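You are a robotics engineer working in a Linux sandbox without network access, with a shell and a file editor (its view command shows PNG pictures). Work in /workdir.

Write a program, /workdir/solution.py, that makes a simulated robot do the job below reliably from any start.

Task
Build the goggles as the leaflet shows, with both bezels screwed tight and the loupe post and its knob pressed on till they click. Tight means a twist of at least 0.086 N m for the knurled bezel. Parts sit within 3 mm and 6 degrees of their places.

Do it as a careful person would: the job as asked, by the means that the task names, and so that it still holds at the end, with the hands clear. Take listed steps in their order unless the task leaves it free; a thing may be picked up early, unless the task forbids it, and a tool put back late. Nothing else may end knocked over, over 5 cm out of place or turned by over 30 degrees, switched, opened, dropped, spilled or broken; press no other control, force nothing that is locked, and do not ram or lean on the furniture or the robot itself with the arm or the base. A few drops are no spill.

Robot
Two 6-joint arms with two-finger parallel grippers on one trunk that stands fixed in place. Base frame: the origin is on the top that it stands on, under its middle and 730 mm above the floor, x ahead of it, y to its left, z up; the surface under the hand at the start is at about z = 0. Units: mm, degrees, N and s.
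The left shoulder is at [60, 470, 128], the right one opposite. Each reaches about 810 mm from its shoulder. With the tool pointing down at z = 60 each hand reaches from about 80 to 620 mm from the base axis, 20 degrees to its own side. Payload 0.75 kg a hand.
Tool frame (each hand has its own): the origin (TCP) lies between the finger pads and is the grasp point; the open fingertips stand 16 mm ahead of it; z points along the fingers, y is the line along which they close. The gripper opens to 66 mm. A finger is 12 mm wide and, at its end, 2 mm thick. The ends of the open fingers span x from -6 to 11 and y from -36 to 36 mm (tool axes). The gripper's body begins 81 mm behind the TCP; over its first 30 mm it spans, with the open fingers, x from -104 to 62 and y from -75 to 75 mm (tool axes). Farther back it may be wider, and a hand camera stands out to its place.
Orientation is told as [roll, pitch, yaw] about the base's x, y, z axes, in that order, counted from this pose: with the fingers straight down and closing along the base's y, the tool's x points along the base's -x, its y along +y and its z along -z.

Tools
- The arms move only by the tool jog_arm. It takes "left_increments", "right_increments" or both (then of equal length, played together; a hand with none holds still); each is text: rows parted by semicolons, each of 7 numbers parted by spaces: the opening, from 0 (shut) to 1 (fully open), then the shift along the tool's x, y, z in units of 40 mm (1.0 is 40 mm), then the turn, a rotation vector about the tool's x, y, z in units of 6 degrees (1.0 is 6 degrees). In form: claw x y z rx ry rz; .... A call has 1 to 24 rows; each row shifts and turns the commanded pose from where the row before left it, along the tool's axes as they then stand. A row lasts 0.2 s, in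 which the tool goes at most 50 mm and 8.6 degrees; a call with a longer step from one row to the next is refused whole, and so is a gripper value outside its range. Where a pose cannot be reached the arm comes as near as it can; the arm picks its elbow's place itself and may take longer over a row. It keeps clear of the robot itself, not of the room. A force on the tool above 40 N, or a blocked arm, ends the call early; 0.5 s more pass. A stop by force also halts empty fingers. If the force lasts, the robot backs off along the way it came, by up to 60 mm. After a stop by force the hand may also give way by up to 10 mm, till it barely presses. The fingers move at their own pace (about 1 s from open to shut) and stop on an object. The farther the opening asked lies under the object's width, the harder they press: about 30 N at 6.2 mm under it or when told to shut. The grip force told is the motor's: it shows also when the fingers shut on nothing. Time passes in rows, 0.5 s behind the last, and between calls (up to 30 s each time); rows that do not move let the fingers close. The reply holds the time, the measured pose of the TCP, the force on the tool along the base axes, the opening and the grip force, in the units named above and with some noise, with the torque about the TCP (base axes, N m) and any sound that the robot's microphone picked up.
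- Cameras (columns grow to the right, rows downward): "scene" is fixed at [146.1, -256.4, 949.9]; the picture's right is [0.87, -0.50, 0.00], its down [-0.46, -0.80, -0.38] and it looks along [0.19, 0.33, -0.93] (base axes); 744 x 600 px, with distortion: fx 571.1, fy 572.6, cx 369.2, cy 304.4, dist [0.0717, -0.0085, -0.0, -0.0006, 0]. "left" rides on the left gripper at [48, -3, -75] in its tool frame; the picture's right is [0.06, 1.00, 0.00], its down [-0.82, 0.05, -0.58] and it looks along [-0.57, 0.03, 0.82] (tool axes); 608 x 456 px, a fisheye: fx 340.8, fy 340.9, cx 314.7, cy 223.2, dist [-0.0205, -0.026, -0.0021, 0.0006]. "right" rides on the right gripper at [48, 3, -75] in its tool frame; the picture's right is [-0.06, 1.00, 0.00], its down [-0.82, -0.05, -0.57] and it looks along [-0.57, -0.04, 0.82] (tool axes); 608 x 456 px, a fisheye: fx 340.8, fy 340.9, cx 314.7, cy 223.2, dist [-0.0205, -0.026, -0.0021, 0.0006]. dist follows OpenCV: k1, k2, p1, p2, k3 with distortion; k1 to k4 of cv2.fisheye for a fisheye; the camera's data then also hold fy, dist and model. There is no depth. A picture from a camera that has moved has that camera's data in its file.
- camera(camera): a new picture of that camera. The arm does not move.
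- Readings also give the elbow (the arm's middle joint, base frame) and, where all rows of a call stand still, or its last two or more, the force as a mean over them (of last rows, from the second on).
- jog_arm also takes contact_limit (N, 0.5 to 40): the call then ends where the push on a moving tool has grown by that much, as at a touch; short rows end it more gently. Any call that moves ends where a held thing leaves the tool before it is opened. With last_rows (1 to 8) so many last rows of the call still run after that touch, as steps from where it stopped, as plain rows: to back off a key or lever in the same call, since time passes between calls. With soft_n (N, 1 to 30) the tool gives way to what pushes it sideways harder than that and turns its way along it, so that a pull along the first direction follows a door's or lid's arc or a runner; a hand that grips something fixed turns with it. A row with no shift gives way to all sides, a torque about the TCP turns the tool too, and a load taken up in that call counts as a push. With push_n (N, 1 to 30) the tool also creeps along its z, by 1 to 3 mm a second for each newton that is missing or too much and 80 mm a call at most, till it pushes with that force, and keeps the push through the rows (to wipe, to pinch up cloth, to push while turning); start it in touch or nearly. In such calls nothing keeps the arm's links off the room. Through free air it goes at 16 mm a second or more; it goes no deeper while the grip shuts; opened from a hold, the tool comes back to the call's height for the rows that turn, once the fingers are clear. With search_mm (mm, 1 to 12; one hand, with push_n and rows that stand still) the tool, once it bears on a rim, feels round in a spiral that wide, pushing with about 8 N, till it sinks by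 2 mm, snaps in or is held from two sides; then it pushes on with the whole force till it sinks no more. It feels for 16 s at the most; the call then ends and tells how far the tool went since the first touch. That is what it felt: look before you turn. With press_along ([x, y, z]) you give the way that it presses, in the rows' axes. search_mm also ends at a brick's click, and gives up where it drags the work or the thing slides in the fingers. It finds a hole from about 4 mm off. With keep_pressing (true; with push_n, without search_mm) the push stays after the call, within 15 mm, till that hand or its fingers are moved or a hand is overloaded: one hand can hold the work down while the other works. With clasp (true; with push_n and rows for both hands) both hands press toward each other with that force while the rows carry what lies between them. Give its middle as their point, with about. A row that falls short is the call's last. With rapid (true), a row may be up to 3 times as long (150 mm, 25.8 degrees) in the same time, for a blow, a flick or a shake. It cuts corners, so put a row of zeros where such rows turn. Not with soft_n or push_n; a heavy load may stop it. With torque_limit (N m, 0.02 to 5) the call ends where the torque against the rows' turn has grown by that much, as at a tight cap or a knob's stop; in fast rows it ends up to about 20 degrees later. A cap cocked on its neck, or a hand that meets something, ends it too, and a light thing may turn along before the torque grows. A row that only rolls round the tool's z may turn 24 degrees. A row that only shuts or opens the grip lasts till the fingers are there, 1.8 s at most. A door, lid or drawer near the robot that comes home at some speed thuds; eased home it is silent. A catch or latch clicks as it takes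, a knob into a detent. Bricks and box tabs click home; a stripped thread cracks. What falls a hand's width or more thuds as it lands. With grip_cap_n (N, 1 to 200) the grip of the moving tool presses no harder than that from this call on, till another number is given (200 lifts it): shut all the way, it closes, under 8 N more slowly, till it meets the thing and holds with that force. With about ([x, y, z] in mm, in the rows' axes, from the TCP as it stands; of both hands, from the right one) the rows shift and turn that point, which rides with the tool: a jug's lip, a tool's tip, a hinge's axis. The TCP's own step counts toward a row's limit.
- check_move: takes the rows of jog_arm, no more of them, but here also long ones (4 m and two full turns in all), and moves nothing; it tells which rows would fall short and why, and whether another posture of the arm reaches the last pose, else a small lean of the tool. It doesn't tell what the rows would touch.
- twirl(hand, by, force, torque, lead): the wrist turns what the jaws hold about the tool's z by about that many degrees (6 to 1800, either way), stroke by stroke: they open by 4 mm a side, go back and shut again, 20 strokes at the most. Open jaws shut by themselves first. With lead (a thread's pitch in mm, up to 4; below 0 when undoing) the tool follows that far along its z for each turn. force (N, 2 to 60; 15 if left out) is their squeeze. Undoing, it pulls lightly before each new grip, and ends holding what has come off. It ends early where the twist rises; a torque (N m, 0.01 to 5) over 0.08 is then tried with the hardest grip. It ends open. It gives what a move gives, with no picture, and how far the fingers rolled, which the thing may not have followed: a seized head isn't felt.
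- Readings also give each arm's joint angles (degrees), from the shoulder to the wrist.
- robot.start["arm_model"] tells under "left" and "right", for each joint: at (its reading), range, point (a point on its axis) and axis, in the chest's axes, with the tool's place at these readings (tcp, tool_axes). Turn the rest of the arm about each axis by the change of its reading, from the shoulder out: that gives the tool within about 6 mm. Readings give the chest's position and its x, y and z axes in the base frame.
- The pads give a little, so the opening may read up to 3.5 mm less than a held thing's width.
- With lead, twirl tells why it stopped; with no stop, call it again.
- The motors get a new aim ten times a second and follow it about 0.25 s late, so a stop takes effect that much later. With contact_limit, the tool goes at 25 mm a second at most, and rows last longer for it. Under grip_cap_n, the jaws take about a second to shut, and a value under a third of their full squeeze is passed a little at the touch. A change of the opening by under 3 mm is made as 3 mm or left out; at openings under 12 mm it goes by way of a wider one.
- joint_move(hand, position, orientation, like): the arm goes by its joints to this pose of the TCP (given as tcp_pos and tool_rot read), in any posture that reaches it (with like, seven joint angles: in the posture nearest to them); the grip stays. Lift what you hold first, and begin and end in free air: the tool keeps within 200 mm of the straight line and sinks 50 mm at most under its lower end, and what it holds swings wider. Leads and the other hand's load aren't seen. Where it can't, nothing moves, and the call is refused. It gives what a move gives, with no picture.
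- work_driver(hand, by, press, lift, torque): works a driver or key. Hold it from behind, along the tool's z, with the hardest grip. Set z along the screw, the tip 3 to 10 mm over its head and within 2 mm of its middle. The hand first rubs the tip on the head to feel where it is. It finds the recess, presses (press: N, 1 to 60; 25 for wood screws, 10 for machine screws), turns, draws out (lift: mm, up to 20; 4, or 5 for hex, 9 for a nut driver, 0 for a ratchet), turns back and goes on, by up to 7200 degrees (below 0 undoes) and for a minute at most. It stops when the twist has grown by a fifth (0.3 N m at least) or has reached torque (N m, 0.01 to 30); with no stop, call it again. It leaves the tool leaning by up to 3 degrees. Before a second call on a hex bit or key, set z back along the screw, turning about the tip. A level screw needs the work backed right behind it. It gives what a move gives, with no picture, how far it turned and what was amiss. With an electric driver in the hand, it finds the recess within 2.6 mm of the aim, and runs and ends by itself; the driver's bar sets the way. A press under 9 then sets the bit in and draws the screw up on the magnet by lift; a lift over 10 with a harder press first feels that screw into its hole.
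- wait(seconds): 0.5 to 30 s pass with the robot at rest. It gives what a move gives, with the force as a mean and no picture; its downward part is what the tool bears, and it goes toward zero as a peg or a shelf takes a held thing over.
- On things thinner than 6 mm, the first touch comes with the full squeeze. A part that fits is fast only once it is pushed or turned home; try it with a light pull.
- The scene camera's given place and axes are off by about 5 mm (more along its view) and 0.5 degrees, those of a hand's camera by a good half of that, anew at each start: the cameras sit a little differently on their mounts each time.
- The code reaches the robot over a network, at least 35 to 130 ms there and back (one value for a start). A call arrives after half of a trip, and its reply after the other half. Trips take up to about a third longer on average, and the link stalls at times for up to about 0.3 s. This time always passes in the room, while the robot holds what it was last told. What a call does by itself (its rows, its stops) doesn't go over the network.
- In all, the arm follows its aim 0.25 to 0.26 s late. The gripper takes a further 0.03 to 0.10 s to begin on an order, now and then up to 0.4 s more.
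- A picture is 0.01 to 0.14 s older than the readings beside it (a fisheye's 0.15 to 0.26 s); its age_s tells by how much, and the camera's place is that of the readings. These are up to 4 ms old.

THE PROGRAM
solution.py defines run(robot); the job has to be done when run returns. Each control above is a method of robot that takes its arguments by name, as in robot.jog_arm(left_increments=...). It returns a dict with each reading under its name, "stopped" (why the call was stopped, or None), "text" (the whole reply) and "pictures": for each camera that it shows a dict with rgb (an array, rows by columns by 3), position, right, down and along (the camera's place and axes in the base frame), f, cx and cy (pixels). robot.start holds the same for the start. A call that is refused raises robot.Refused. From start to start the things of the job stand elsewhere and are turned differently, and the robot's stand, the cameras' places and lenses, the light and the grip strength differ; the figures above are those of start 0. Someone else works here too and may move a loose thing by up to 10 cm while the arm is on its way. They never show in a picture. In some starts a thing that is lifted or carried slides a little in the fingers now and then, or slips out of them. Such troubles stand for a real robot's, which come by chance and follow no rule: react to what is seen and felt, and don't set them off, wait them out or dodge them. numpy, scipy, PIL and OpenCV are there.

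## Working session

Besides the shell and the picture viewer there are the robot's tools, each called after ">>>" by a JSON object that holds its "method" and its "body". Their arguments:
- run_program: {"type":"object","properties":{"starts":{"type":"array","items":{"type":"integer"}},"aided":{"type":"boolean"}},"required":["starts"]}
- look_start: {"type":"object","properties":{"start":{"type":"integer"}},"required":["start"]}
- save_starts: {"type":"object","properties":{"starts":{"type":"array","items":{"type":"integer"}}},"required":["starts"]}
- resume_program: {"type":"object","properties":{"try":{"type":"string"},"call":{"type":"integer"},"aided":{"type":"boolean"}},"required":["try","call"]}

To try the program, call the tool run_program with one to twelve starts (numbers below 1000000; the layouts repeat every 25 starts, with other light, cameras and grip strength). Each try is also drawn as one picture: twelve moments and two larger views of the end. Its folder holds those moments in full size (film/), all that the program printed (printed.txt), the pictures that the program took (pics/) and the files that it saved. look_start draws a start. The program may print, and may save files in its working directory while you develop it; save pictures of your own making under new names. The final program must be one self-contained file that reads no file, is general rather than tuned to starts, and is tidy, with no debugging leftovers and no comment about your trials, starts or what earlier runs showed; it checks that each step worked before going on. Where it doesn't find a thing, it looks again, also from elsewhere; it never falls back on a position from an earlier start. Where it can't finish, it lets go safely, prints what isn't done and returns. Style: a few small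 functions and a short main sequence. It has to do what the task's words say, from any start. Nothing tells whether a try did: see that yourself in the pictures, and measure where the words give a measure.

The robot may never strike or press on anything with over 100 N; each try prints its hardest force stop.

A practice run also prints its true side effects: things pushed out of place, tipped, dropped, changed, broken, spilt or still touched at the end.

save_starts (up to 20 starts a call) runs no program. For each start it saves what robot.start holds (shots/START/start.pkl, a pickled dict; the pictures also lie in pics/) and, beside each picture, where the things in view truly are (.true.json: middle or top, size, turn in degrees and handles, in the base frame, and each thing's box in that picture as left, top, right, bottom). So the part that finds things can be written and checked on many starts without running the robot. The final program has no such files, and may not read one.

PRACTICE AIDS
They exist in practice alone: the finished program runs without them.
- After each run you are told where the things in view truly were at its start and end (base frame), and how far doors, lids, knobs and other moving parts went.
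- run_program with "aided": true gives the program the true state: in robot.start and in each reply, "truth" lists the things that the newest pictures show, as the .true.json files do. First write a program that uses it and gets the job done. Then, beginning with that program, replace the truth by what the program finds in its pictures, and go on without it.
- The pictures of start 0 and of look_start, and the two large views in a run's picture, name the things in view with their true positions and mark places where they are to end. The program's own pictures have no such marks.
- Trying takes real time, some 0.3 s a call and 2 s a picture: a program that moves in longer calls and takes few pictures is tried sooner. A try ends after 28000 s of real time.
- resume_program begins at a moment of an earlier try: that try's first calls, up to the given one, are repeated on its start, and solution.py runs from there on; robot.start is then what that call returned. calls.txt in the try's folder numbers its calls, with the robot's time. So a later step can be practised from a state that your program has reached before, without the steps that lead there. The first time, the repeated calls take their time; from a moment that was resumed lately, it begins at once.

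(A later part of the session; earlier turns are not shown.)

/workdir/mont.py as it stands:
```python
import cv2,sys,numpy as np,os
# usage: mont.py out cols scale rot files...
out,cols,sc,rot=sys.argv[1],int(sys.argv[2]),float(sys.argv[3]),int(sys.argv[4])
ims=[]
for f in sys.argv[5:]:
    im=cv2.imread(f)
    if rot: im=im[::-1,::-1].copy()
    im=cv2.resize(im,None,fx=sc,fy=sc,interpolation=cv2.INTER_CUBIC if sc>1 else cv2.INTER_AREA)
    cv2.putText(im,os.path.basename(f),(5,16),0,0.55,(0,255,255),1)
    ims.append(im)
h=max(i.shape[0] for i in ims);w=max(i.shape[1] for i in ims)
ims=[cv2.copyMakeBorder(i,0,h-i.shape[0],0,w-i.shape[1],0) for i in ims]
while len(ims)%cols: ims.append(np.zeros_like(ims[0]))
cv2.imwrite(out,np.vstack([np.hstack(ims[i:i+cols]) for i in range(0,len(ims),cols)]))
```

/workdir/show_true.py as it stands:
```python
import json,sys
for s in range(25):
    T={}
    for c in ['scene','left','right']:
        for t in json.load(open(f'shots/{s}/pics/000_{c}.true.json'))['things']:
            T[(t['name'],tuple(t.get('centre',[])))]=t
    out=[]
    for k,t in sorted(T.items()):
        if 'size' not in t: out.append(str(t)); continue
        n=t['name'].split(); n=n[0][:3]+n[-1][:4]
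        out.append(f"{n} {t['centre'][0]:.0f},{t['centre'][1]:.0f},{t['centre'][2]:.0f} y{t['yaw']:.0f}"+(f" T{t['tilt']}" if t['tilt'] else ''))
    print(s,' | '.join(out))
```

View /tmp/m.png

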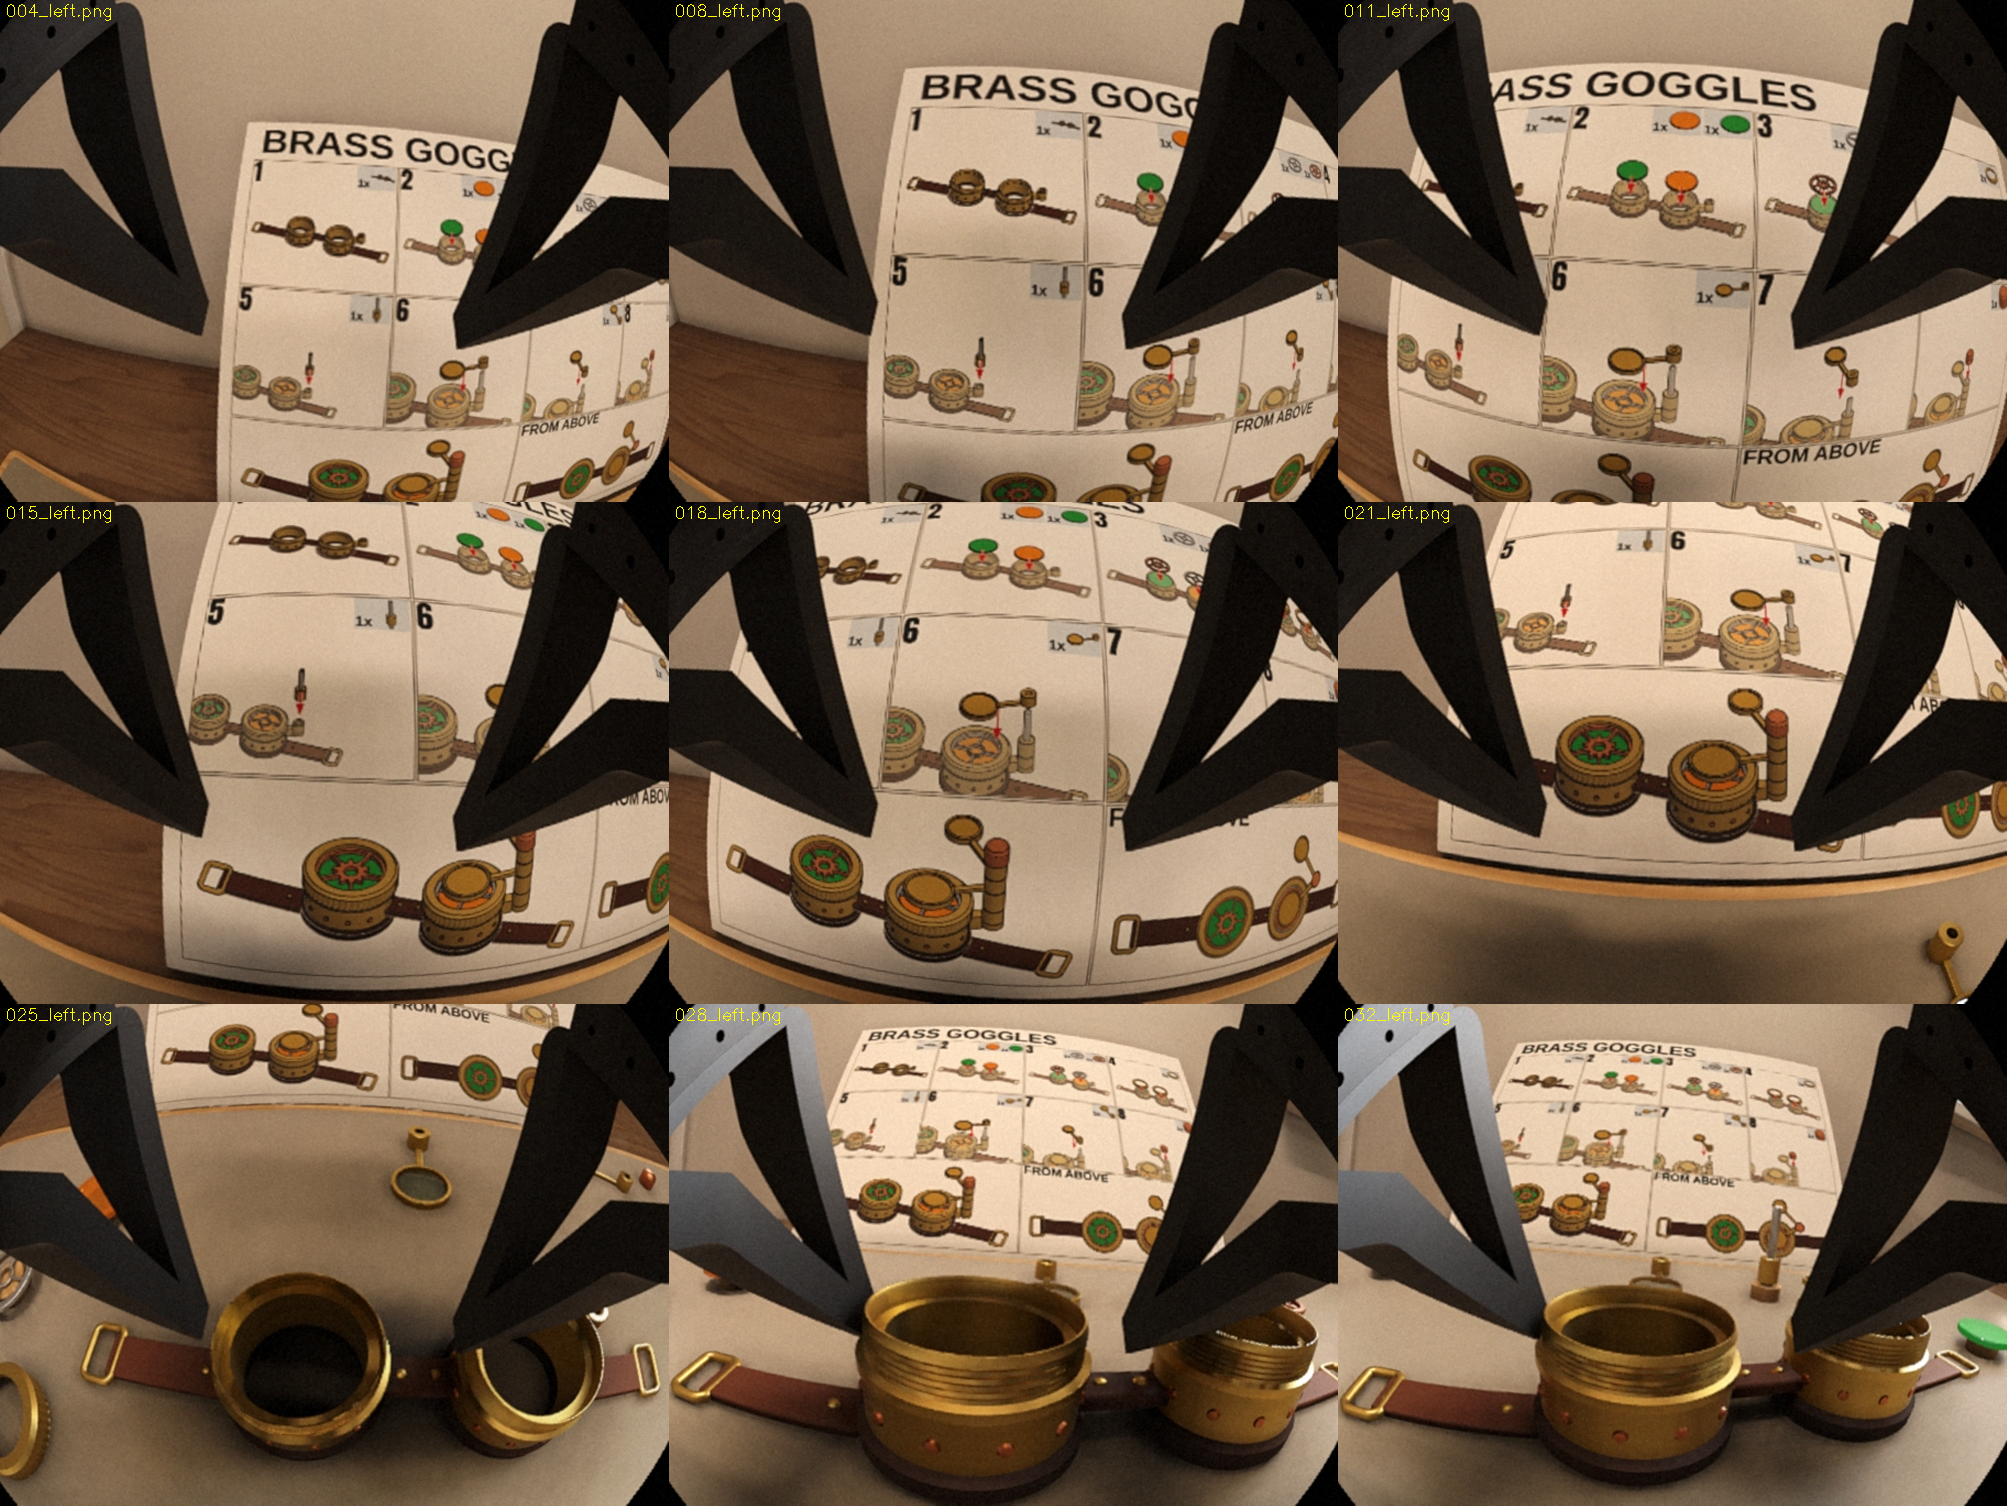

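```bash
cd /workdir
cat > solution.py <<'E'
import numpy as np, cv2, os, sys, pickle, time
from scipy.spatial.transform import Rotation as Rot
R0=np.diag([-1.,1,-1])
def rot(rpy): return Rot.from_euler('xyz',rpy,degrees=True).as_matrix()@R0
def run(robot):
    h='right'
    def show(tag,r): print(tag,r['clock'],r[h+'_tcp_pos'],r[h+'_tool_rot'],r[h+'_joint angles'],r[h+'_contact_force'],r[h+'_moment'],r['stopped'],list(r.get('pictures',{}).keys()), round(time.time()-t0,2))
    t0=time.time()
    robot.joint_move(hand='left',position=[300,300,250],orientation=[0,0,0])
    r=robot.joint_move(hand=h,position=[330,15,130],orientation=[0,0,0]); show('jm',r)
    for i in range(3):
        r=robot.wait(seconds=1); show('wait',r)
    for ax in range(3):
        for sgn,n in((1,8),(-1,12),(1,4)):
            for i in range(n):
                d=[0,0,0]; d[ax]=sgn*1.0/40
                r=robot.jog_arm(right_increments='1 %f %f %f 0 0 0'%tuple(d)); show(f'ax{ax} {sgn}',r)
    print(r['text']); print(r.keys()); print(type(r['pictures']))
E
```

```text
(no output)
```

>>> {"method": "run_program", "body": {"starts": [2]}}

```text
start 2: the program ran to its end; ended at 62 s after 77 calls; force stops 0; side effects: none; picture: runs/006_start2/film.png
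truly, at the start (base frame, mm): goggle frame middle [325.0, 50.0, 27.0], turned -90.0 degrees; green lens middle [350.0, -165.0, 21.0], turned -90.0 degrees; orange lens middle [415.0, 220.0, 21.0], turned -90.0 degrees; copper cog fret middle [415.0, -110.0, 21.0], turned -90.0 degrees; silver cross fret middle [350.0, 265.0, 21.0], turned -90.0 degrees; large loupe middle [455.0, 37.0, 15.0], turned -4.0 degrees; small loupe middle [479.0, -111.0, 15.0], turned -110.0 degrees; knurled bezel middle [275.0, 225.0, 15.0], turned -90.0 degrees; knurled bezel middle [241.0, -208.0, 15.0], turned -128.0 degrees; loupe post middle [440.0, -35.0, 40.0], turned -90.0 degrees; copper knob middle [485.0, -177.0, 17.0], turned -17.0 degrees; beige project board middle [370.0, 50.0, 10.0], turned -90.0 degrees; goggles leaflet middle [640.0, 50.0, 133.0], turned -90.0 degrees
truly, at the end (base frame, mm): goggle frame middle [325.0, 50.0, 27.0], turned -90.0 degrees; green lens middle [350.0, -165.0, 21.0], turned -90.0 degrees; orange lens middle [415.0, 220.0, 21.0], turned -90.0 degrees; copper cog fret middle [415.0, -110.0, 21.0], turned -90.0 degrees; silver cross fret middle [350.0, 265.0, 21.0], turned -90.0 degrees; large loupe middle [455.0, 37.0, 15.0], turned -4.0 degrees; small loupe middle [479.0, -111.0, 15.0], turned -110.0 degrees; knurled bezel middle [275.0, 225.0, 15.0], turned -90.0 degrees; knurled bezel middle [241.0, -208.0, 15.0], turned -128.0 degrees; loupe post middle [440.0, -35.0, 40.0], turned -90.0 degrees; copper knob middle [485.0, -177.0, 17.0], turned -17.0 degrees; beige project board middle [370.0, 50.0, 10.0], turned -90.0 degrees; goggles leaflet middle [640.0, 50.0, 133.0], turned -90.0 degrees
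, -0.05, -0.02] None [] 59.57
ax2 -1 55.6 [329.1, 14.6, 119.2] [-1.1, 0.5, 0.0] [61.0, 46.9, 0.0, 37.4, 0.0, 96.9, 60.9] [-3.9, -7.2, -2.2] [0.11, -0.07, 0.03] None [] 60.24
ax2 -1 56.3 [329.0, 14.5, 119.4] [-1.1, 0.5, 0.0] [61.0, 46.9, 0.0, 37.3, 0.0, 96.9, 60.9] [0.4, -0.3, -1.0] [0.02, -0.04, -0.01] None [] 60.96
ax2 -1 57.1 [329.1, 14.5, 122.7] [-1.0, 0.5, 0.0] [61.0, 46.9, 0.0, 36.7, 0.0, 97.5, 60.9] [-5.7, -8.9, -2.9] [0.09, -0.11, 0.03] None [] 61.67
ax2 -1 57.8 [329.1, 14.5, 122.7] [-1.0, 0.5, 0.0] [61.0, 47.0, 0.0, 36.7, 0.0, 97.5, 60.9] [-1.1, -0.5, 0.0] [0.1, -0.07, 0.0] None [] 62.42
ax2 -1 58.6 [328.6, 13.6, 123.6] [-1.2, 0.6, 0.0] [61.0, 47.0, 0.0, 36.5, 0.0, 97.9, 60.9] [-4.1, -6.9, -2.3] [0.1, -0.09, 0.0] None [] 63.14
ax2 1 59.3 [328.7, 13.7, 123.6] [-1.2, 0.6, 0.0] [61.0, 47.0, 0.0, 36.5, 0.0, 97.9, 60.9] [-0.7, -0.1, 0.2] [-0.08, 0.04, -0.05] None [] 64.77
ax2 1 60.1 [328.7, 13.7, 123.5] [-1.2, 0.6, 0.0] [61.0, 47.0, 0.0, 36.5, 0.0, 97.9, 60.9] [-0.4, -0.6, 0.6] [-0.08, 0.0, -0.02] None [] 65.45
ax2 1 60.8 [328.9, 14.1, 123.4] [-1.1, 0.5, 0.0] [61.0, 47.0, 0.0, 36.5, 0.0, 97.7, 60.9] [0.5, 2.3, 0.5] [-0.09, 0.07, 0.01] None [] 66.13
ax2 1 61.6 [328.9, 14.0, 120.1] [-1.2, 0.6, 0.0] [61.0, 47.0, 0.0, 37.1, 0.0, 97.3, 60.9] [2.5, 4.8, 0.9] [-0.11, 0.05, 0.02] None [] 66.81
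clock: 61.6
left_tcp_pos: [299.7, 300.0, 244.9]
left_tool_rot: [0.5, 0.7, 0.2]
left_contact_force: [0.2, -0.7, 0.5]
left_moment: [0.01, 0.0, 0.03]
left_gripper_width: 65.9
left_grasp_force: 0.1
left_joint angles: [35.4, -11.8, 0.0, 99.7, 0.0, 92.9, 35.5]
left_elbow: [58.0, 471.9, 434.1]
right_tcp_pos: [328.9, 14.0, 120.1]
right_tool_rot: [-1.2, 0.6, 0.0]
right_contact_force: [2.5, 4.8, 0.9]
right_moment: [-0.11, 0.05, 0.02]
right_gripper_width: 65.9
right_grasp_force: 0.1
right_joint angles: [61.0, 47.0, 0.0, 37.1, 0.0, 97.3, 60.9]
right_elbow: [186.0, -242.9, 289.1]
right joints allow a turn about the tool's z of: [110.0, -230.0]
chest position: [-0.0, 0.0, 128.1]
chest axes: [[1.0, 0.0, 0.0], [0.0, 1.0, 0.0], [0.0, 0.0, 1.0]]
dict_keys(['stopped', 'text', 'clock', 'left_tcp_pos', 'left_tool_rot', 'left_contact_force', 'left_moment', 'left_gripper_width', 'left_grasp_force', 'left_joint angles', 'left_elbow', 'right_tcp_pos', 'right_tool_rot', 'right_contact_force', 'right_moment', 'right_gripper_width', 'right_grasp_force', 'right_joint angles', 'right_elbow', "right joints allow a turn about the tool's z of", 'chest position', 'chest axes', 'pictures'])
<class 'dict'>
```

```bash
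cd /workdir; cut -c1-125 runs/006_start2/printed.txt | head -76; ls runs/006_start2/pics | wc -l
```

```text
jm 2.8 [328.6, 13.3, 121.4] [-1.0, 0.4, 0.3] [61.0, 46.4, 0.0, 38.0, -0.1, 96.8, 60.6] [-4.9, -7.6, -2.3] [0.1, -0.02, 0.02] 
wait 4.3 [328.8, 13.6, 121.7] [-1.0, 0.4, 0.2] [60.9, 46.5, 0.0, 37.8, -0.1, 96.8, 60.6] [-3.8, -8.0, -2.6] [0.09, -0.1, 0.01
wait 5.9 [328.9, 13.7, 121.6] [-1.0, 0.4, 0.2] [60.9, 46.5, 0.0, 37.7, -0.1, 96.8, 60.6] [-3.2, -7.3, -0.6] [0.09, -0.09, 0.0
wait 7.4 [328.9, 13.7, 121.6] [-0.9, 0.4, 0.2] [60.9, 46.5, 0.0, 37.7, -0.1, 96.8, 60.6] [-3.7, -6.4, -1.7] [0.11, -0.07, -0.
ax0 1 8.2 [328.9, 13.7, 121.6] [-0.9, 0.4, 0.2] [60.9, 46.5, 0.0, 37.7, -0.1, 96.8, 60.7] [-3.6, -6.9, -1.5] [0.06, -0.1, 0.0
ax0 1 8.9 [329.0, 13.4, 120.4] [-1.1, 0.5, 0.1] [60.9, 46.6, 0.0, 37.9, -0.1, 96.8, 60.8] [2.2, 3.7, 1.3] [-0.15, 0.03, 0.04]
ax0 1 9.7 [328.6, 13.1, 118.8] [-1.3, 0.6, 0.0] [61.0, 46.6, 0.0, 38.2, -0.1, 96.7, 60.9] [1.9, 4.6, 0.8] [-0.13, 0.02, 0.0] 
ax0 1 10.4 [327.3, 12.9, 115.3] [-1.5, 0.7, 0.0] [61.1, 46.6, 0.0, 38.9, -0.1, 96.3, 61.0] [3.8, 6.6, 2.2] [-0.11, 0.05, -0.0
ax0 1 11.2 [325.9, 12.7, 113.1] [-1.8, 0.8, 0.0] [61.2, 46.6, 0.0, 39.3, -0.1, 96.1, 61.2] [4.0, 7.6, 1.4] [-0.12, 0.04, 0.02
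ax0 1 11.9 [325.4, 11.6, 109.8] [-2.1, 1.0, 0.0] [61.2, 46.5, 0.0, 39.9, -0.1, 95.9, 61.2] [5.5, 8.6, 1.1] [-0.11, 0.03, 0.06
ax0 1 12.7 [324.1, 12.3, 108.5] [-2.2, 1.1, -0.1] [61.3, 46.5, 0.0, 40.2, -0.1, 95.7, 61.3] [5.1, 9.5, 1.3] [-0.14, 0.01, 0.0
ax0 1 13.4 [322.5, 12.4, 106.8] [-2.3, 1.1, -0.1] [61.5, 46.5, 0.0, 40.6, -0.1, 95.5, 61.5] [6.0, 9.9, 1.8] [-0.15, 0.02, 0.0
ax0 -1 14.2 [322.5, 12.4, 107.0] [-2.3, 1.1, -0.1] [61.5, 46.5, 0.0, 40.6, -0.1, 95.5, 61.5] [1.1, 2.4, -1.4] [0.09, -0.05, 0
ax0 -1 14.9 [322.9, 13.2, 109.8] [-2.0, 1.0, -0.1] [61.5, 46.4, 0.0, 40.2, -0.1, 95.6, 61.5] [-1.2, -2.2, -1.9] [0.09, -0.07,
ax0 -1 15.7 [323.2, 13.5, 112.0] [-1.9, 0.9, -0.1] [61.5, 46.4, 0.0, 39.8, -0.1, 95.9, 61.5] [-2.0, -3.0, -2.8] [0.12, -0.08,
ax0 -1 16.4 [323.3, 13.8, 112.3] [-1.8, 0.8, -0.1] [61.5, 46.4, 0.0, 39.7, -0.1, 95.9, 61.5] [-2.2, -3.5, -2.1] [0.11, -0.05,
ax0 -1 17.2 [323.8, 14.4, 114.9] [-1.5, 0.7, 0.0] [61.5, 46.4, 0.0, 39.2, -0.1, 96.1, 61.4] [-1.0, -1.4, -1.2] [0.02, -0.02, 
ax0 -1 17.9 [325.2, 13.8, 115.2] [-1.5, 0.7, 0.0] [61.3, 46.4, 0.0, 39.2, -0.1, 96.1, 61.3] [-2.3, -3.1, -1.9] [0.01, -0.01, 
ax0 -1 18.7 [326.6, 14.2, 118.4] [-1.2, 0.5, 0.0] [61.2, 46.4, 0.0, 38.6, -0.1, 96.3, 61.1] [-4.1, -6.5, -2.0] [0.1, -0.09, -
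ax0 -1 19.4 [327.1, 15.2, 121.3] [-0.9, 0.4, 0.1] [61.2, 46.6, 0.0, 37.6, -0.1, 96.8, 61.1] [-4.6, -7.6, -2.2] [0.11, -0.08, 
ax0 -1 20.2 [328.2, 14.7, 122.0] [-0.9, 0.4, 0.0] [61.1, 46.7, 0.0, 37.4, -0.1, 97.0, 61.0] [-4.5, -8.5, -1.6] [0.12, -0.09, 
ax0 -1 20.9 [328.3, 14.8, 122.5] [-0.9, 0.4, 0.0] [61.1, 46.8, 0.0, 37.2, -0.1, 97.1, 61.0] [-5.7, -7.9, -2.2] [0.1, -0.06, -
ax0 -1 21.7 [330.3, 14.2, 122.8] [-0.9, 0.4, 0.0] [60.9, 47.0, 0.0, 36.6, -0.1, 97.5, 60.8] [-5.5, -8.6, -2.9] [0.08, -0.06, 
ax0 -1 22.4 [331.1, 15.1, 121.9] [-0.9, 0.4, 0.0] [60.8, 47.4, 0.0, 36.0, -0.1, 97.6, 60.8] [-5.0, -8.8, -1.5] [0.09, -0.03, 
ax0 1 23.2 [331.2, 15.3, 122.0] [-0.9, 0.4, 0.0] [60.8, 47.5, 0.0, 35.9, 0.0, 97.7, 60.8] [-4.1, -8.0, -1.9] [0.13, -0.04, -0
ax0 1 24.0 [331.2, 15.1, 121.6] [-1.0, 0.5, 0.0] [60.8, 47.5, 0.0, 35.9, 0.0, 97.7, 60.8] [1.8, 2.8, 2.0] [-0.15, 0.05, -0.01
ax0 1 24.7 [331.1, 15.1, 121.3] [-1.0, 0.5, 0.0] [60.8, 47.5, 0.0, 35.9, 0.0, 97.7, 60.8] [2.2, 3.9, 2.3] [-0.08, 0.06, -0.01
ax0 1 25.5 [330.4, 14.3, 118.2] [-1.3, 0.6, 0.0] [60.8, 47.5, 0.0, 36.5, 0.0, 97.5, 60.8] [2.7, 5.0, 1.4] [-0.1, 0.03, 0.02] 
ax1 1 26.2 [330.2, 14.2, 117.2] [-1.4, 0.7, 0.0] [60.9, 47.5, 0.0, 36.7, 0.0, 97.4, 60.8] [2.0, 3.6, 1.3] [-0.11, 0.04, 0.03]
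ax1 1 27.0 [330.1, 14.2, 117.1] [-1.4, 0.7, 0.0] [60.9, 47.5, 0.0, 36.7, 0.0, 97.4, 60.8] [1.9, 2.9, 2.0] [-0.08, 0.02, 0.03]
ax1 1 27.7 [329.8, 14.6, 117.4] [-1.3, 0.6, 0.0] [60.9, 47.5, 0.0, 36.6, 0.0, 97.3, 60.8] [-3.1, -6.6, -1.7] [0.04, -0.08, -0
ax1 1 28.5 [330.2, 16.2, 121.6] [-0.9, 0.4, 0.0] [61.0, 47.7, 0.0, 35.5, 0.0, 97.8, 60.9] [-4.4, -8.7, -2.8] [0.09, -0.04, 0.
ax1 1 29.2 [330.3, 17.3, 121.3] [-0.9, 0.4, 0.0] [61.0, 48.1, 0.0, 34.8, 0.0, 98.1, 61.0] [-5.0, -9.3, -1.3] [0.15, -0.06, 0.
ax1 1 30.0 [330.4, 18.1, 122.2] [-0.9, 0.4, 0.0] [61.0, 48.5, 0.0, 33.8, 0.0, 98.7, 61.0] [-4.7, -7.7, -1.7] [0.14, -0.09, 0.
ax1 1 30.7 [330.6, 18.9, 121.5] [-1.0, 0.5, 0.0] [61.1, 49.0, 0.0, 33.1, 0.0, 99.0, 61.1] [-4.1, -7.8, -1.3] [0.07, -0.07, 0.
ax1 1 31.5 [330.4, 19.8, 121.3] [-1.0, 0.4, 0.0] [61.1, 49.3, 0.0, 32.6, 0.0, 99.2, 61.1] [-5.3, -9.4, -2.8] [0.11, -0.08, -0
ax1 -1 32.2 [330.5, 19.9, 122.4] [-0.9, 0.4, 0.0] [61.1, 49.3, 0.0, 32.4, 0.0, 99.4, 61.1] [-4.8, -7.9, -1.8] [0.12, -0.04, 0
ax1 -1 33.0 [330.3, 19.5, 121.0] [-1.0, 0.5, 0.0] [61.1, 49.3, 0.0, 32.5, 0.0, 99.3, 61.1] [2.2, 2.1, 1.3] [-0.11, 0.05, 0.02
ax1 -1 33.7 [329.9, 19.0, 118.1] [-1.3, 0.6, 0.0] [61.1, 49.3, 0.0, 33.1, 0.0, 99.0, 61.1] [2.6, 5.0, 2.1] [-0.11, 0.05, 0.0]
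ax1 -1 34.5 [329.8, 18.4, 114.1] [-1.6, 0.8, 0.0] [61.1, 49.3, 0.0, 33.9, 0.0, 98.6, 61.1] [4.0, 6.2, 1.6] [-0.1, 0.08, -0.02
ax1 -1 35.2 [329.3, 17.6, 109.7] [-2.0, 1.0, 0.0] [61.1, 49.3, 0.0, 34.7, 0.0, 98.2, 61.1] [5.0, 9.9, 1.3] [-0.13, 0.06, 0.02
ax1 -1 36.0 [328.6, 16.6, 106.5] [-2.3, 1.2, -0.1] [61.1, 49.3, 0.0, 35.5, 0.0, 97.8, 61.1] [6.7, 11.5, 0.7] [-0.14, 0.05, -0
ax1 -1 36.8 [328.2, 15.8, 107.2] [-2.3, 1.2, -0.1] [61.1, 48.8, 0.0, 36.2, 0.0, 97.5, 61.1] [6.0, 10.8, 1.2] [-0.08, -0.01, -
ax1 -1 37.5 [327.5, 15.2, 107.3] [-2.3, 1.2, -0.1] [61.1, 48.4, 0.0, 36.9, 0.0, 97.3, 61.1] [6.7, 11.1, 1.4] [-0.08, 0.03, 0.
ax1 -1 38.2 [327.3, 14.2, 107.1] [-2.3, 1.2, 0.0] [61.1, 48.1, 0.0, 37.6, 0.0, 96.9, 61.0] [6.5, 11.3, 1.4] [-0.09, 0.05, -0.
ax1 -1 39.0 [328.0, 13.1, 107.3] [-2.3, 1.2, 0.0] [61.0, 47.8, 0.0, 38.1, 0.0, 96.7, 60.9] [6.4, 10.9, 0.4] [-0.13, 0.09, 0.0
ax1 -1 39.8 [327.7, 12.1, 107.6] [-2.3, 1.2, 0.0] [61.0, 47.4, 0.0, 38.9, 0.0, 96.3, 60.9] [5.2, 11.6, 0.9] [-0.12, 0.05, 0.0
ax1 -1 40.5 [327.2, 11.7, 108.2] [-2.2, 1.2, 0.0] [61.0, 47.1, 0.0, 39.3, 0.0, 96.2, 60.9] [6.2, 10.3, 1.4] [-0.09, 0.04, -0.
ax1 1 41.3 [327.2, 11.6, 108.3] [-2.2, 1.2, 0.0] [61.0, 47.0, 0.0, 39.3, 0.0, 96.2, 60.9] [4.9, 8.0, 0.5] [-0.11, 0.06, 0.0] 
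ax1 1 42.0 [327.4, 11.7, 109.2] [-2.1, 1.1, 0.0] [61.0, 47.0, 0.0, 39.2, 0.0, 96.2, 60.9] [-0.7, -1.2, -2.8] [0.1, -0.09, -0.
ax1 1 42.8 [328.1, 12.5, 113.7] [-1.8, 0.9, 0.0] [61.0, 47.0, 0.0, 38.4, 0.0, 96.6, 60.9] [-1.9, -1.9, -2.6] [0.08, -0.06, 0.
ax1 1 43.5 [328.3, 13.6, 117.2] [-1.4, 0.7, 0.0] [61.0, 47.0, 0.0, 37.8, 0.0, 96.9, 60.9] [-2.8, -5.0, -1.5] [0.11, -0.06, -0
ax2 1 44.3 [328.4, 13.7, 117.6] [-1.4, 0.7, 0.0] [61.0, 47.0, 0.0, 37.7, 0.0, 96.9, 60.9] [-3.4, -4.6, -2.6] [0.09, -0.06, -0
ax2 1 45.0 [328.7, 14.3, 117.5] [-1.2, 0.6, 0.0] [61.0, 47.0, 0.0, 37.7, 0.0, 96.7, 60.9] [2.9, 3.7, 1.7] [-0.14, 0.04, 0.01]
ax2 1 45.8 [328.6, 13.9, 114.6] [-1.4, 0.7, 0.0] [61.0, 47.0, 0.0, 38.2, 0.0, 96.3, 60.9] [3.0, 4.6, 2.2] [-0.13, 0.06, -0.02
ax2 1 46.5 [328.6, 13.8, 114.5] [-1.4, 0.7, 0.0] [61.0, 47.0, 0.0, 38.3, 0.0, 96.3, 60.9] [-0.2, -0.1, -1.0] [-0.07, 0.06, -0
ax2 1 47.3 [328.6, 13.5, 110.2] [-1.5, 0.8, 0.0] [61.0, 47.0, 0.0, 39.1, 0.0, 95.7, 60.9] [3.8, 6.2, 1.6] [-0.11, 0.06, -0.01
ax2 1 48.0 [328.6, 13.5, 110.2] [-1.5, 0.8, 0.0] [61.0, 47.0, 0.0, 39.1, 0.0, 95.7, 60.9] [1.2, 2.3, 0.6] [-0.13, 0.03, 0.03]
ax2 1 48.8 [328.8, 13.8, 110.0] [-1.4, 0.7, 0.0] [61.0, 47.0, 0.0, 39.1, 0.0, 95.5, 60.9] [3.1, 6.7, 1.5] [-0.09, 0.05, -0.02
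ax2 1 49.5 [329.0, 14.1, 110.0] [-1.4, 0.7, 0.0] [61.0, 47.0, 0.0, 39.2, 0.0, 95.4, 60.9] [2.8, 4.5, 1.8] [-0.11, 0.05, -0.01
ax2 -1 50.3 [329.0, 14.1, 110.0] [-1.3, 0.7, 0.0] [61.0, 46.9, 0.0, 39.2, 0.0, 95.4, 60.9] [-1.5, -3.5, -0.7] [0.11, -0.08, 0
ax2 -1 51.0 [329.0, 14.1, 110.0] [-1.3, 0.7, 0.0] [61.0, 46.9, 0.0, 39.2, 0.0, 95.4, 60.9] [1.8, 4.2, 0.5] [0.03, -0.03, 0.0]
ax2 -1 51.8 [328.8, 13.7, 110.1] [-1.4, 0.7, 0.0] [61.0, 46.9, 0.0, 39.2, 0.0, 95.5, 60.9] [-0.5, -1.0, -0.8] [0.07, -0.06, -
ax2 -1 52.5 [328.6, 13.8, 111.0] [-1.5, 0.7, 0.0] [61.0, 46.9, 0.0, 39.0, 0.0, 95.7, 60.9] [-2.8, -3.9, -2.6] [0.12, -0.06, 0
ax2 -1 53.3 [329.2, 14.2, 114.1] [-1.2, 0.6, 0.0] [61.0, 46.9, 0.0, 38.4, 0.0, 96.1, 60.9] [-3.7, -5.9, -1.5] [0.11, -0.08, 0
ax2 -1 54.0 [328.8, 14.0, 115.1] [-1.3, 0.6, 0.0] [61.0, 46.9, 0.0, 38.2, 0.0, 96.3, 60.9] [-3.7, -5.9, -1.7] [0.12, -0.06, 0
ax2 -1 54.8 [329.2, 14.8, 119.0] [-1.0, 0.5, 0.0] [61.0, 46.9, 0.0, 37.5, 0.0, 96.8, 60.9] [-3.6, -7.3, -1.7] [0.1, -0.05, -0
ax2 -1 55.6 [329.1, 14.6, 119.2] [-1.1, 0.5, 0.0] [61.0, 46.9, 0.0, 37.4, 0.0, 96.9, 60.9] [-3.9, -7.2, -2.2] [0.11, -0.07, 0
ax2 -1 56.3 [329.0, 14.5, 119.4] [-1.1, 0.5, 0.0] [61.0, 46.9, 0.0, 37.3, 0.0, 96.9, 60.9] [0.4, -0.3, -1.0] [0.02, -0.04, -0
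ax2 -1 57.1 [329.1, 14.5, 122.7] [-1.0, 0.5, 0.0] [61.0, 46.9, 0.0, 36.7, 0.0, 97.5, 60.9] [-5.7, -8.9, -2.9] [0.09, -0.11, 0
ax2 -1 57.8 [329.1, 14.5, 122.7] [-1.0, 0.5, 0.0] [61.0, 47.0, 0.0, 36.7, 0.0, 97.5, 60.9] [-1.1, -0.5, 0.0] [0.1, -0.07, 0.0
ax2 -1 58.6 [328.6, 13.6, 123.6] [-1.2, 0.6, 0.0] [61.0, 47.0, 0.0, 36.5, 0.0, 97.9, 60.9] [-4.1, -6.9, -2.3] [0.1, -0.09, 0.
ax2 1 59.3 [328.7, 13.7, 123.6] [-1.2, 0.6, 0.0] [61.0, 47.0, 0.0, 36.5, 0.0, 97.9, 60.9] [-0.7, -0.1, 0.2] [-0.08, 0.04, -0.
ax2 1 60.1 [328.7, 13.7, 123.5] [-1.2, 0.6, 0.0] [61.0, 47.0, 0.0, 36.5, 0.0, 97.9, 60.9] [-0.4, -0.6, 0.6] [-0.08, 0.0, -0.0
ax2 1 60.8 [328.9, 14.1, 123.4] [-1.1, 0.5, 0.0] [61.0, 47.0, 0.0, 36.5, 0.0, 97.7, 60.9] [0.5, 2.3, 0.5] [-0.09, 0.07, 0.01]
ax2 1 61.6 [328.9, 14.0, 120.1] [-1.2, 0.6, 0.0] [61.0, 47.0, 0.0, 37.1, 0.0, 97.3, 60.9] [2.5, 4.8, 0.9] [-0.11, 0.05, 0.02]
6
```

```bash
cd /workdir; cat > vis0.py <<'E'
import numpy as np, cv2, json
from scipy.spatial.transform import Rotation as Rot
from scipy.optimize import least_squares
from scipy import ndimage as ndi
def load(path):
    p=json.load(open(path.replace('.png','.json'))); p['rgb']=cv2.imread(path)[:,:,::-1].copy(); return p
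def camT(p):
    T=np.eye(4); T[:3,:3]=np.array([p['right'],p['down'],p['along']]).T; u,s,vt=np.linalg.svd(T[:3,:3]); T[:3,:3]=u@vt; T[:3,3]=p['position']; return T
def proj(p,T,X):
    c=(X-T[:3,3])@T[:3,:3]; k=p['dist']
    if p['model']=='fisheye':
        r=np.hypot(c[...,0],c[...,1])+1e-12; th=np.arctan2(r,c[...,2]); t2=th*th
        s=th*(1+t2*(k[0]+t2*(k[1]+t2*(k[2]+t2*k[3]))))/r
        return np.stack([p['f']*s*c[...,0]+p['cx'],p['fy']*s*c[...,1]+p['cy']],-1)
    x=c[...,0]/c[...,2];y=c[...,1]/c[...,2];r2=x*x+y*y; g=1+r2*(k[0]+r2*(k[1]+r2*k[4]))
    return np.stack([p['f']*(x*g+2*k[2]*x*y+k[3]*(r2+2*x*x))+p['cx'],p['fy']*(y*g+k[2]*(r2+2*y*y)+2*k[3]*x*y)+p['cy']],-1)
def ray(p,uv):
    uv=np.asarray(uv,float); x=(uv[...,0]-p['cx'])/p['f'];y=(uv[...,1]-p['cy'])/p['fy'];rd=np.hypot(x,y)+1e-12;k=p['dist'];th=rd.copy()
    for _ in range(12):
        t2=th*th; th=rd/(1+t2*(k[0]+t2*(k[1]+t2*(k[2]+t2*k[3]))))
    return np.stack([np.sin(th)*x/rd,np.sin(th)*y/rd,np.cos(th)],-1)
def circ(c,r,n=90,a0=0,a1=360):
    a=np.radians(np.linspace(a0,a1,n,endpoint=False)); return np.array(c)+np.stack([r*np.cos(a),r*np.sin(a),0*a],-1)
def draw(p,T,pts,sc=2,crop=None,col=(0,255,255),im=None):
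    if im is None: im=cv2.resize(p['rgb'][:,:,::-1],None,fx=sc,fy=sc,interpolation=cv2.INTER_CUBIC)
    for X in pts:
        for u,v in (proj(p,T,X)+.5)*sc-.5:
            if abs(u)<5000 and abs(v)<5000: cv2.circle(im,(int(round(u)),int(round(v))),1,col,-1)
    return im
def ortho(p,T,z,x0,x1,y0,y1,res):
    xs=np.arange(x1,x0,-res);ys=np.arange(y1,y0,-res);X=np.stack(np.broadcast_arrays(xs[:,None],ys[None,:],z),-1).astype(float)
    uv=proj(p,T,X).astype(np.float32); return cv2.remap(p['rgb'],uv[...,0],uv[...,1],cv2.INTER_CUBIC)
E
cat > t.py <<'E'
from vis0 import *
ims=[]
for f in ['shots/2/pics/000_right.png','shots/2/pics/000_left.png','runs/003_start2/pics/013_right.png','runs/003_start2/pics/022_right.png']:
    p=load(f);T=camT(p)
    pts=[circ([325,14,45],26),circ([325,86,45],26),circ([350,-165,23],24),circ([415,220,23],24),circ([415,-110,22],24),circ([350,265,22],24),circ([275,225,21],29.5),circ([440,-35,71],3,12),circ([440,-35,9],7,20)]
    ims.append(draw(p,T,pts,1.5)[::-1,::-1])
cv2.imwrite('/tmp/m.png',np.vstack([np.hstack(ims[:2]),np.hstack(ims[2:])]))
E
python3 t.py
```

```text
(no output)
```

View /tmp/m.png

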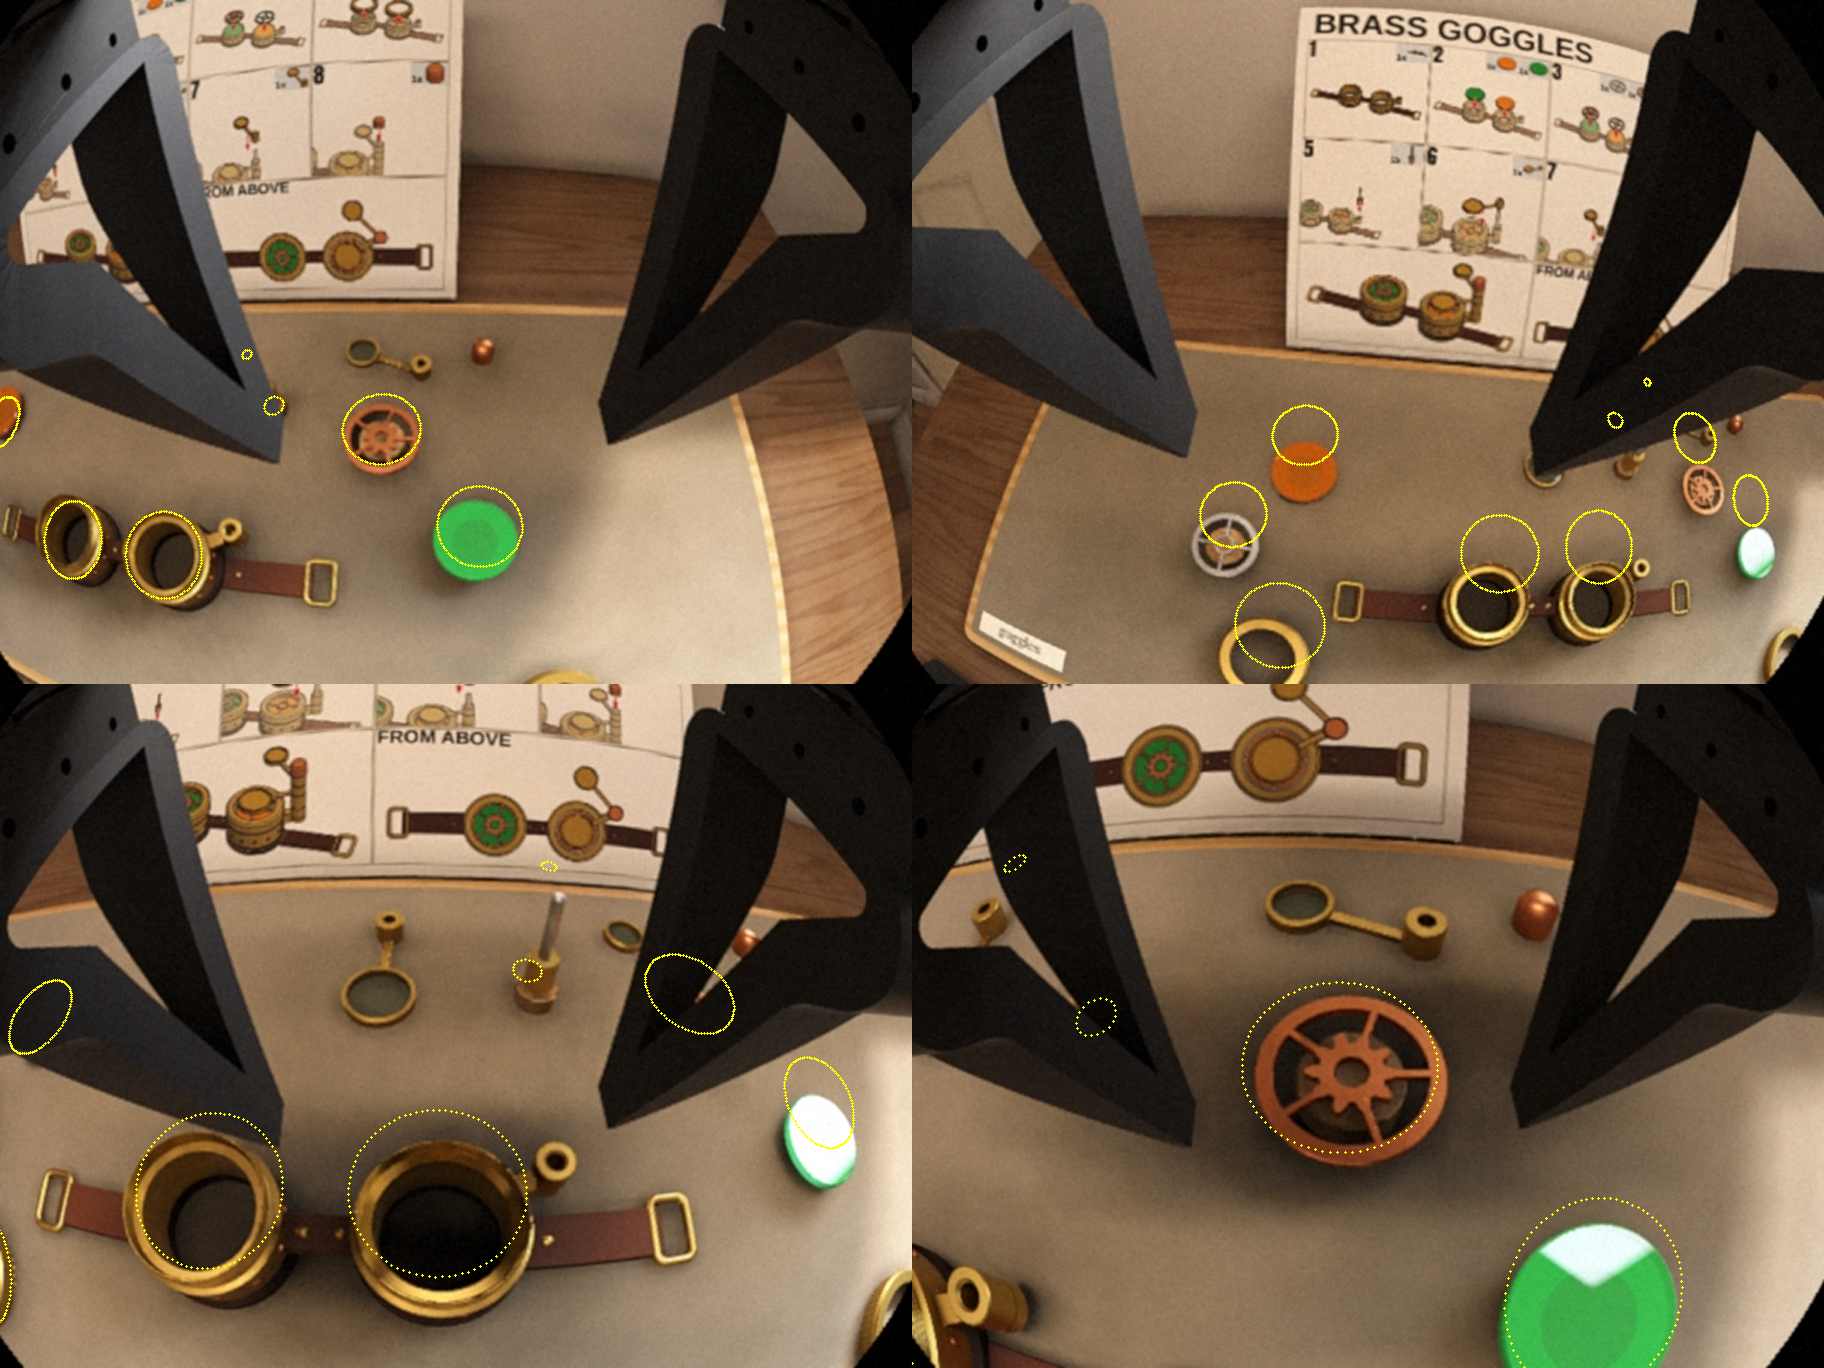

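```bash
cd /workdir; python3 mont.py /tmp/m.png 5 0.66 1 $(for s in $(seq 0 24); do echo shots/$s/pics/000_right.png; done); python3 - <<'E'
import json
for s in range(0,25,3):
    for c in ['left','right']:
        p=json.load(open(f'/workdir/shots/{s}/pics/000_{c}.json')); print(s,c,p['f'],p['fy'],p['cx'],p['cy'],p['dist'],p['model'])
E
```

```text
0 left 340.8 340.9 314.7 223.2 [-0.0205, -0.026, -0.0021, 0.0006] fisheye
0 right 340.8 340.9 314.7 223.2 [-0.0205, -0.026, -0.0021, 0.0006] fisheye
3 left 340.8 340.9 314.7 223.2 [-0.0205, -0.026, -0.0021, 0.0006] fisheye
3 right 340.8 340.9 314.7 223.2 [-0.0205, -0.026, -0.0021, 0.0006] fisheye
6 left 340.8 340.9 314.7 223.2 [-0.0205, -0.026, -0.0021, 0.0006] fisheye
6 right 340.8 340.9 314.7 223.2 [-0.0205, -0.026, -0.0021, 0.0006] fisheye
9 left 340.8 340.9 314.7 223.2 [-0.0205, -0.026, -0.0021, 0.0006] fisheye
9 right 340.8 340.9 314.7 223.2 [-0.0205, -0.026, -0.0021, 0.0006] fisheye
12 left 340.8 340.9 314.7 223.2 [-0.0205, -0.026, -0.0021, 0.0006] fisheye
12 right 340.8 340.9 314.7 223.2 [-0.0205, -0.026, -0.0021, 0.0006] fisheye
15 left 340.8 340.9 314.7 223.2 [-0.0205, -0.026, -0.0021, 0.0006] fisheye
15 right 340.8 340.9 314.7 223.2 [-0.0205, -0.026, -0.0021, 0.0006] fisheye
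18 left 340.8 340.9 314.7 223.2 [-0.0205, -0.026, -0.0021, 0.0006] fisheye
18 right 340.8 340.9 314.7 223.2 [-0.0205, -0.026, -0.0021, 0.0006] fisheye
21 left 340.8 340.9 314.7 223.2 [-0.0205, -0.026, -0.0021, 0.0006] fisheye
21 right 340.8 340.9 314.7 223.2 [-0.0205, -0.026, -0.0021, 0.0006] fisheye
24 left 340.8 340.9 314.7 223.2 [-0.0205, -0.026, -0.0021, 0.0006] fisheye
24 right 340.8 340.9 314.7 223.2 [-0.0205, -0.026, -0.0021, 0.0006] fisheye
```

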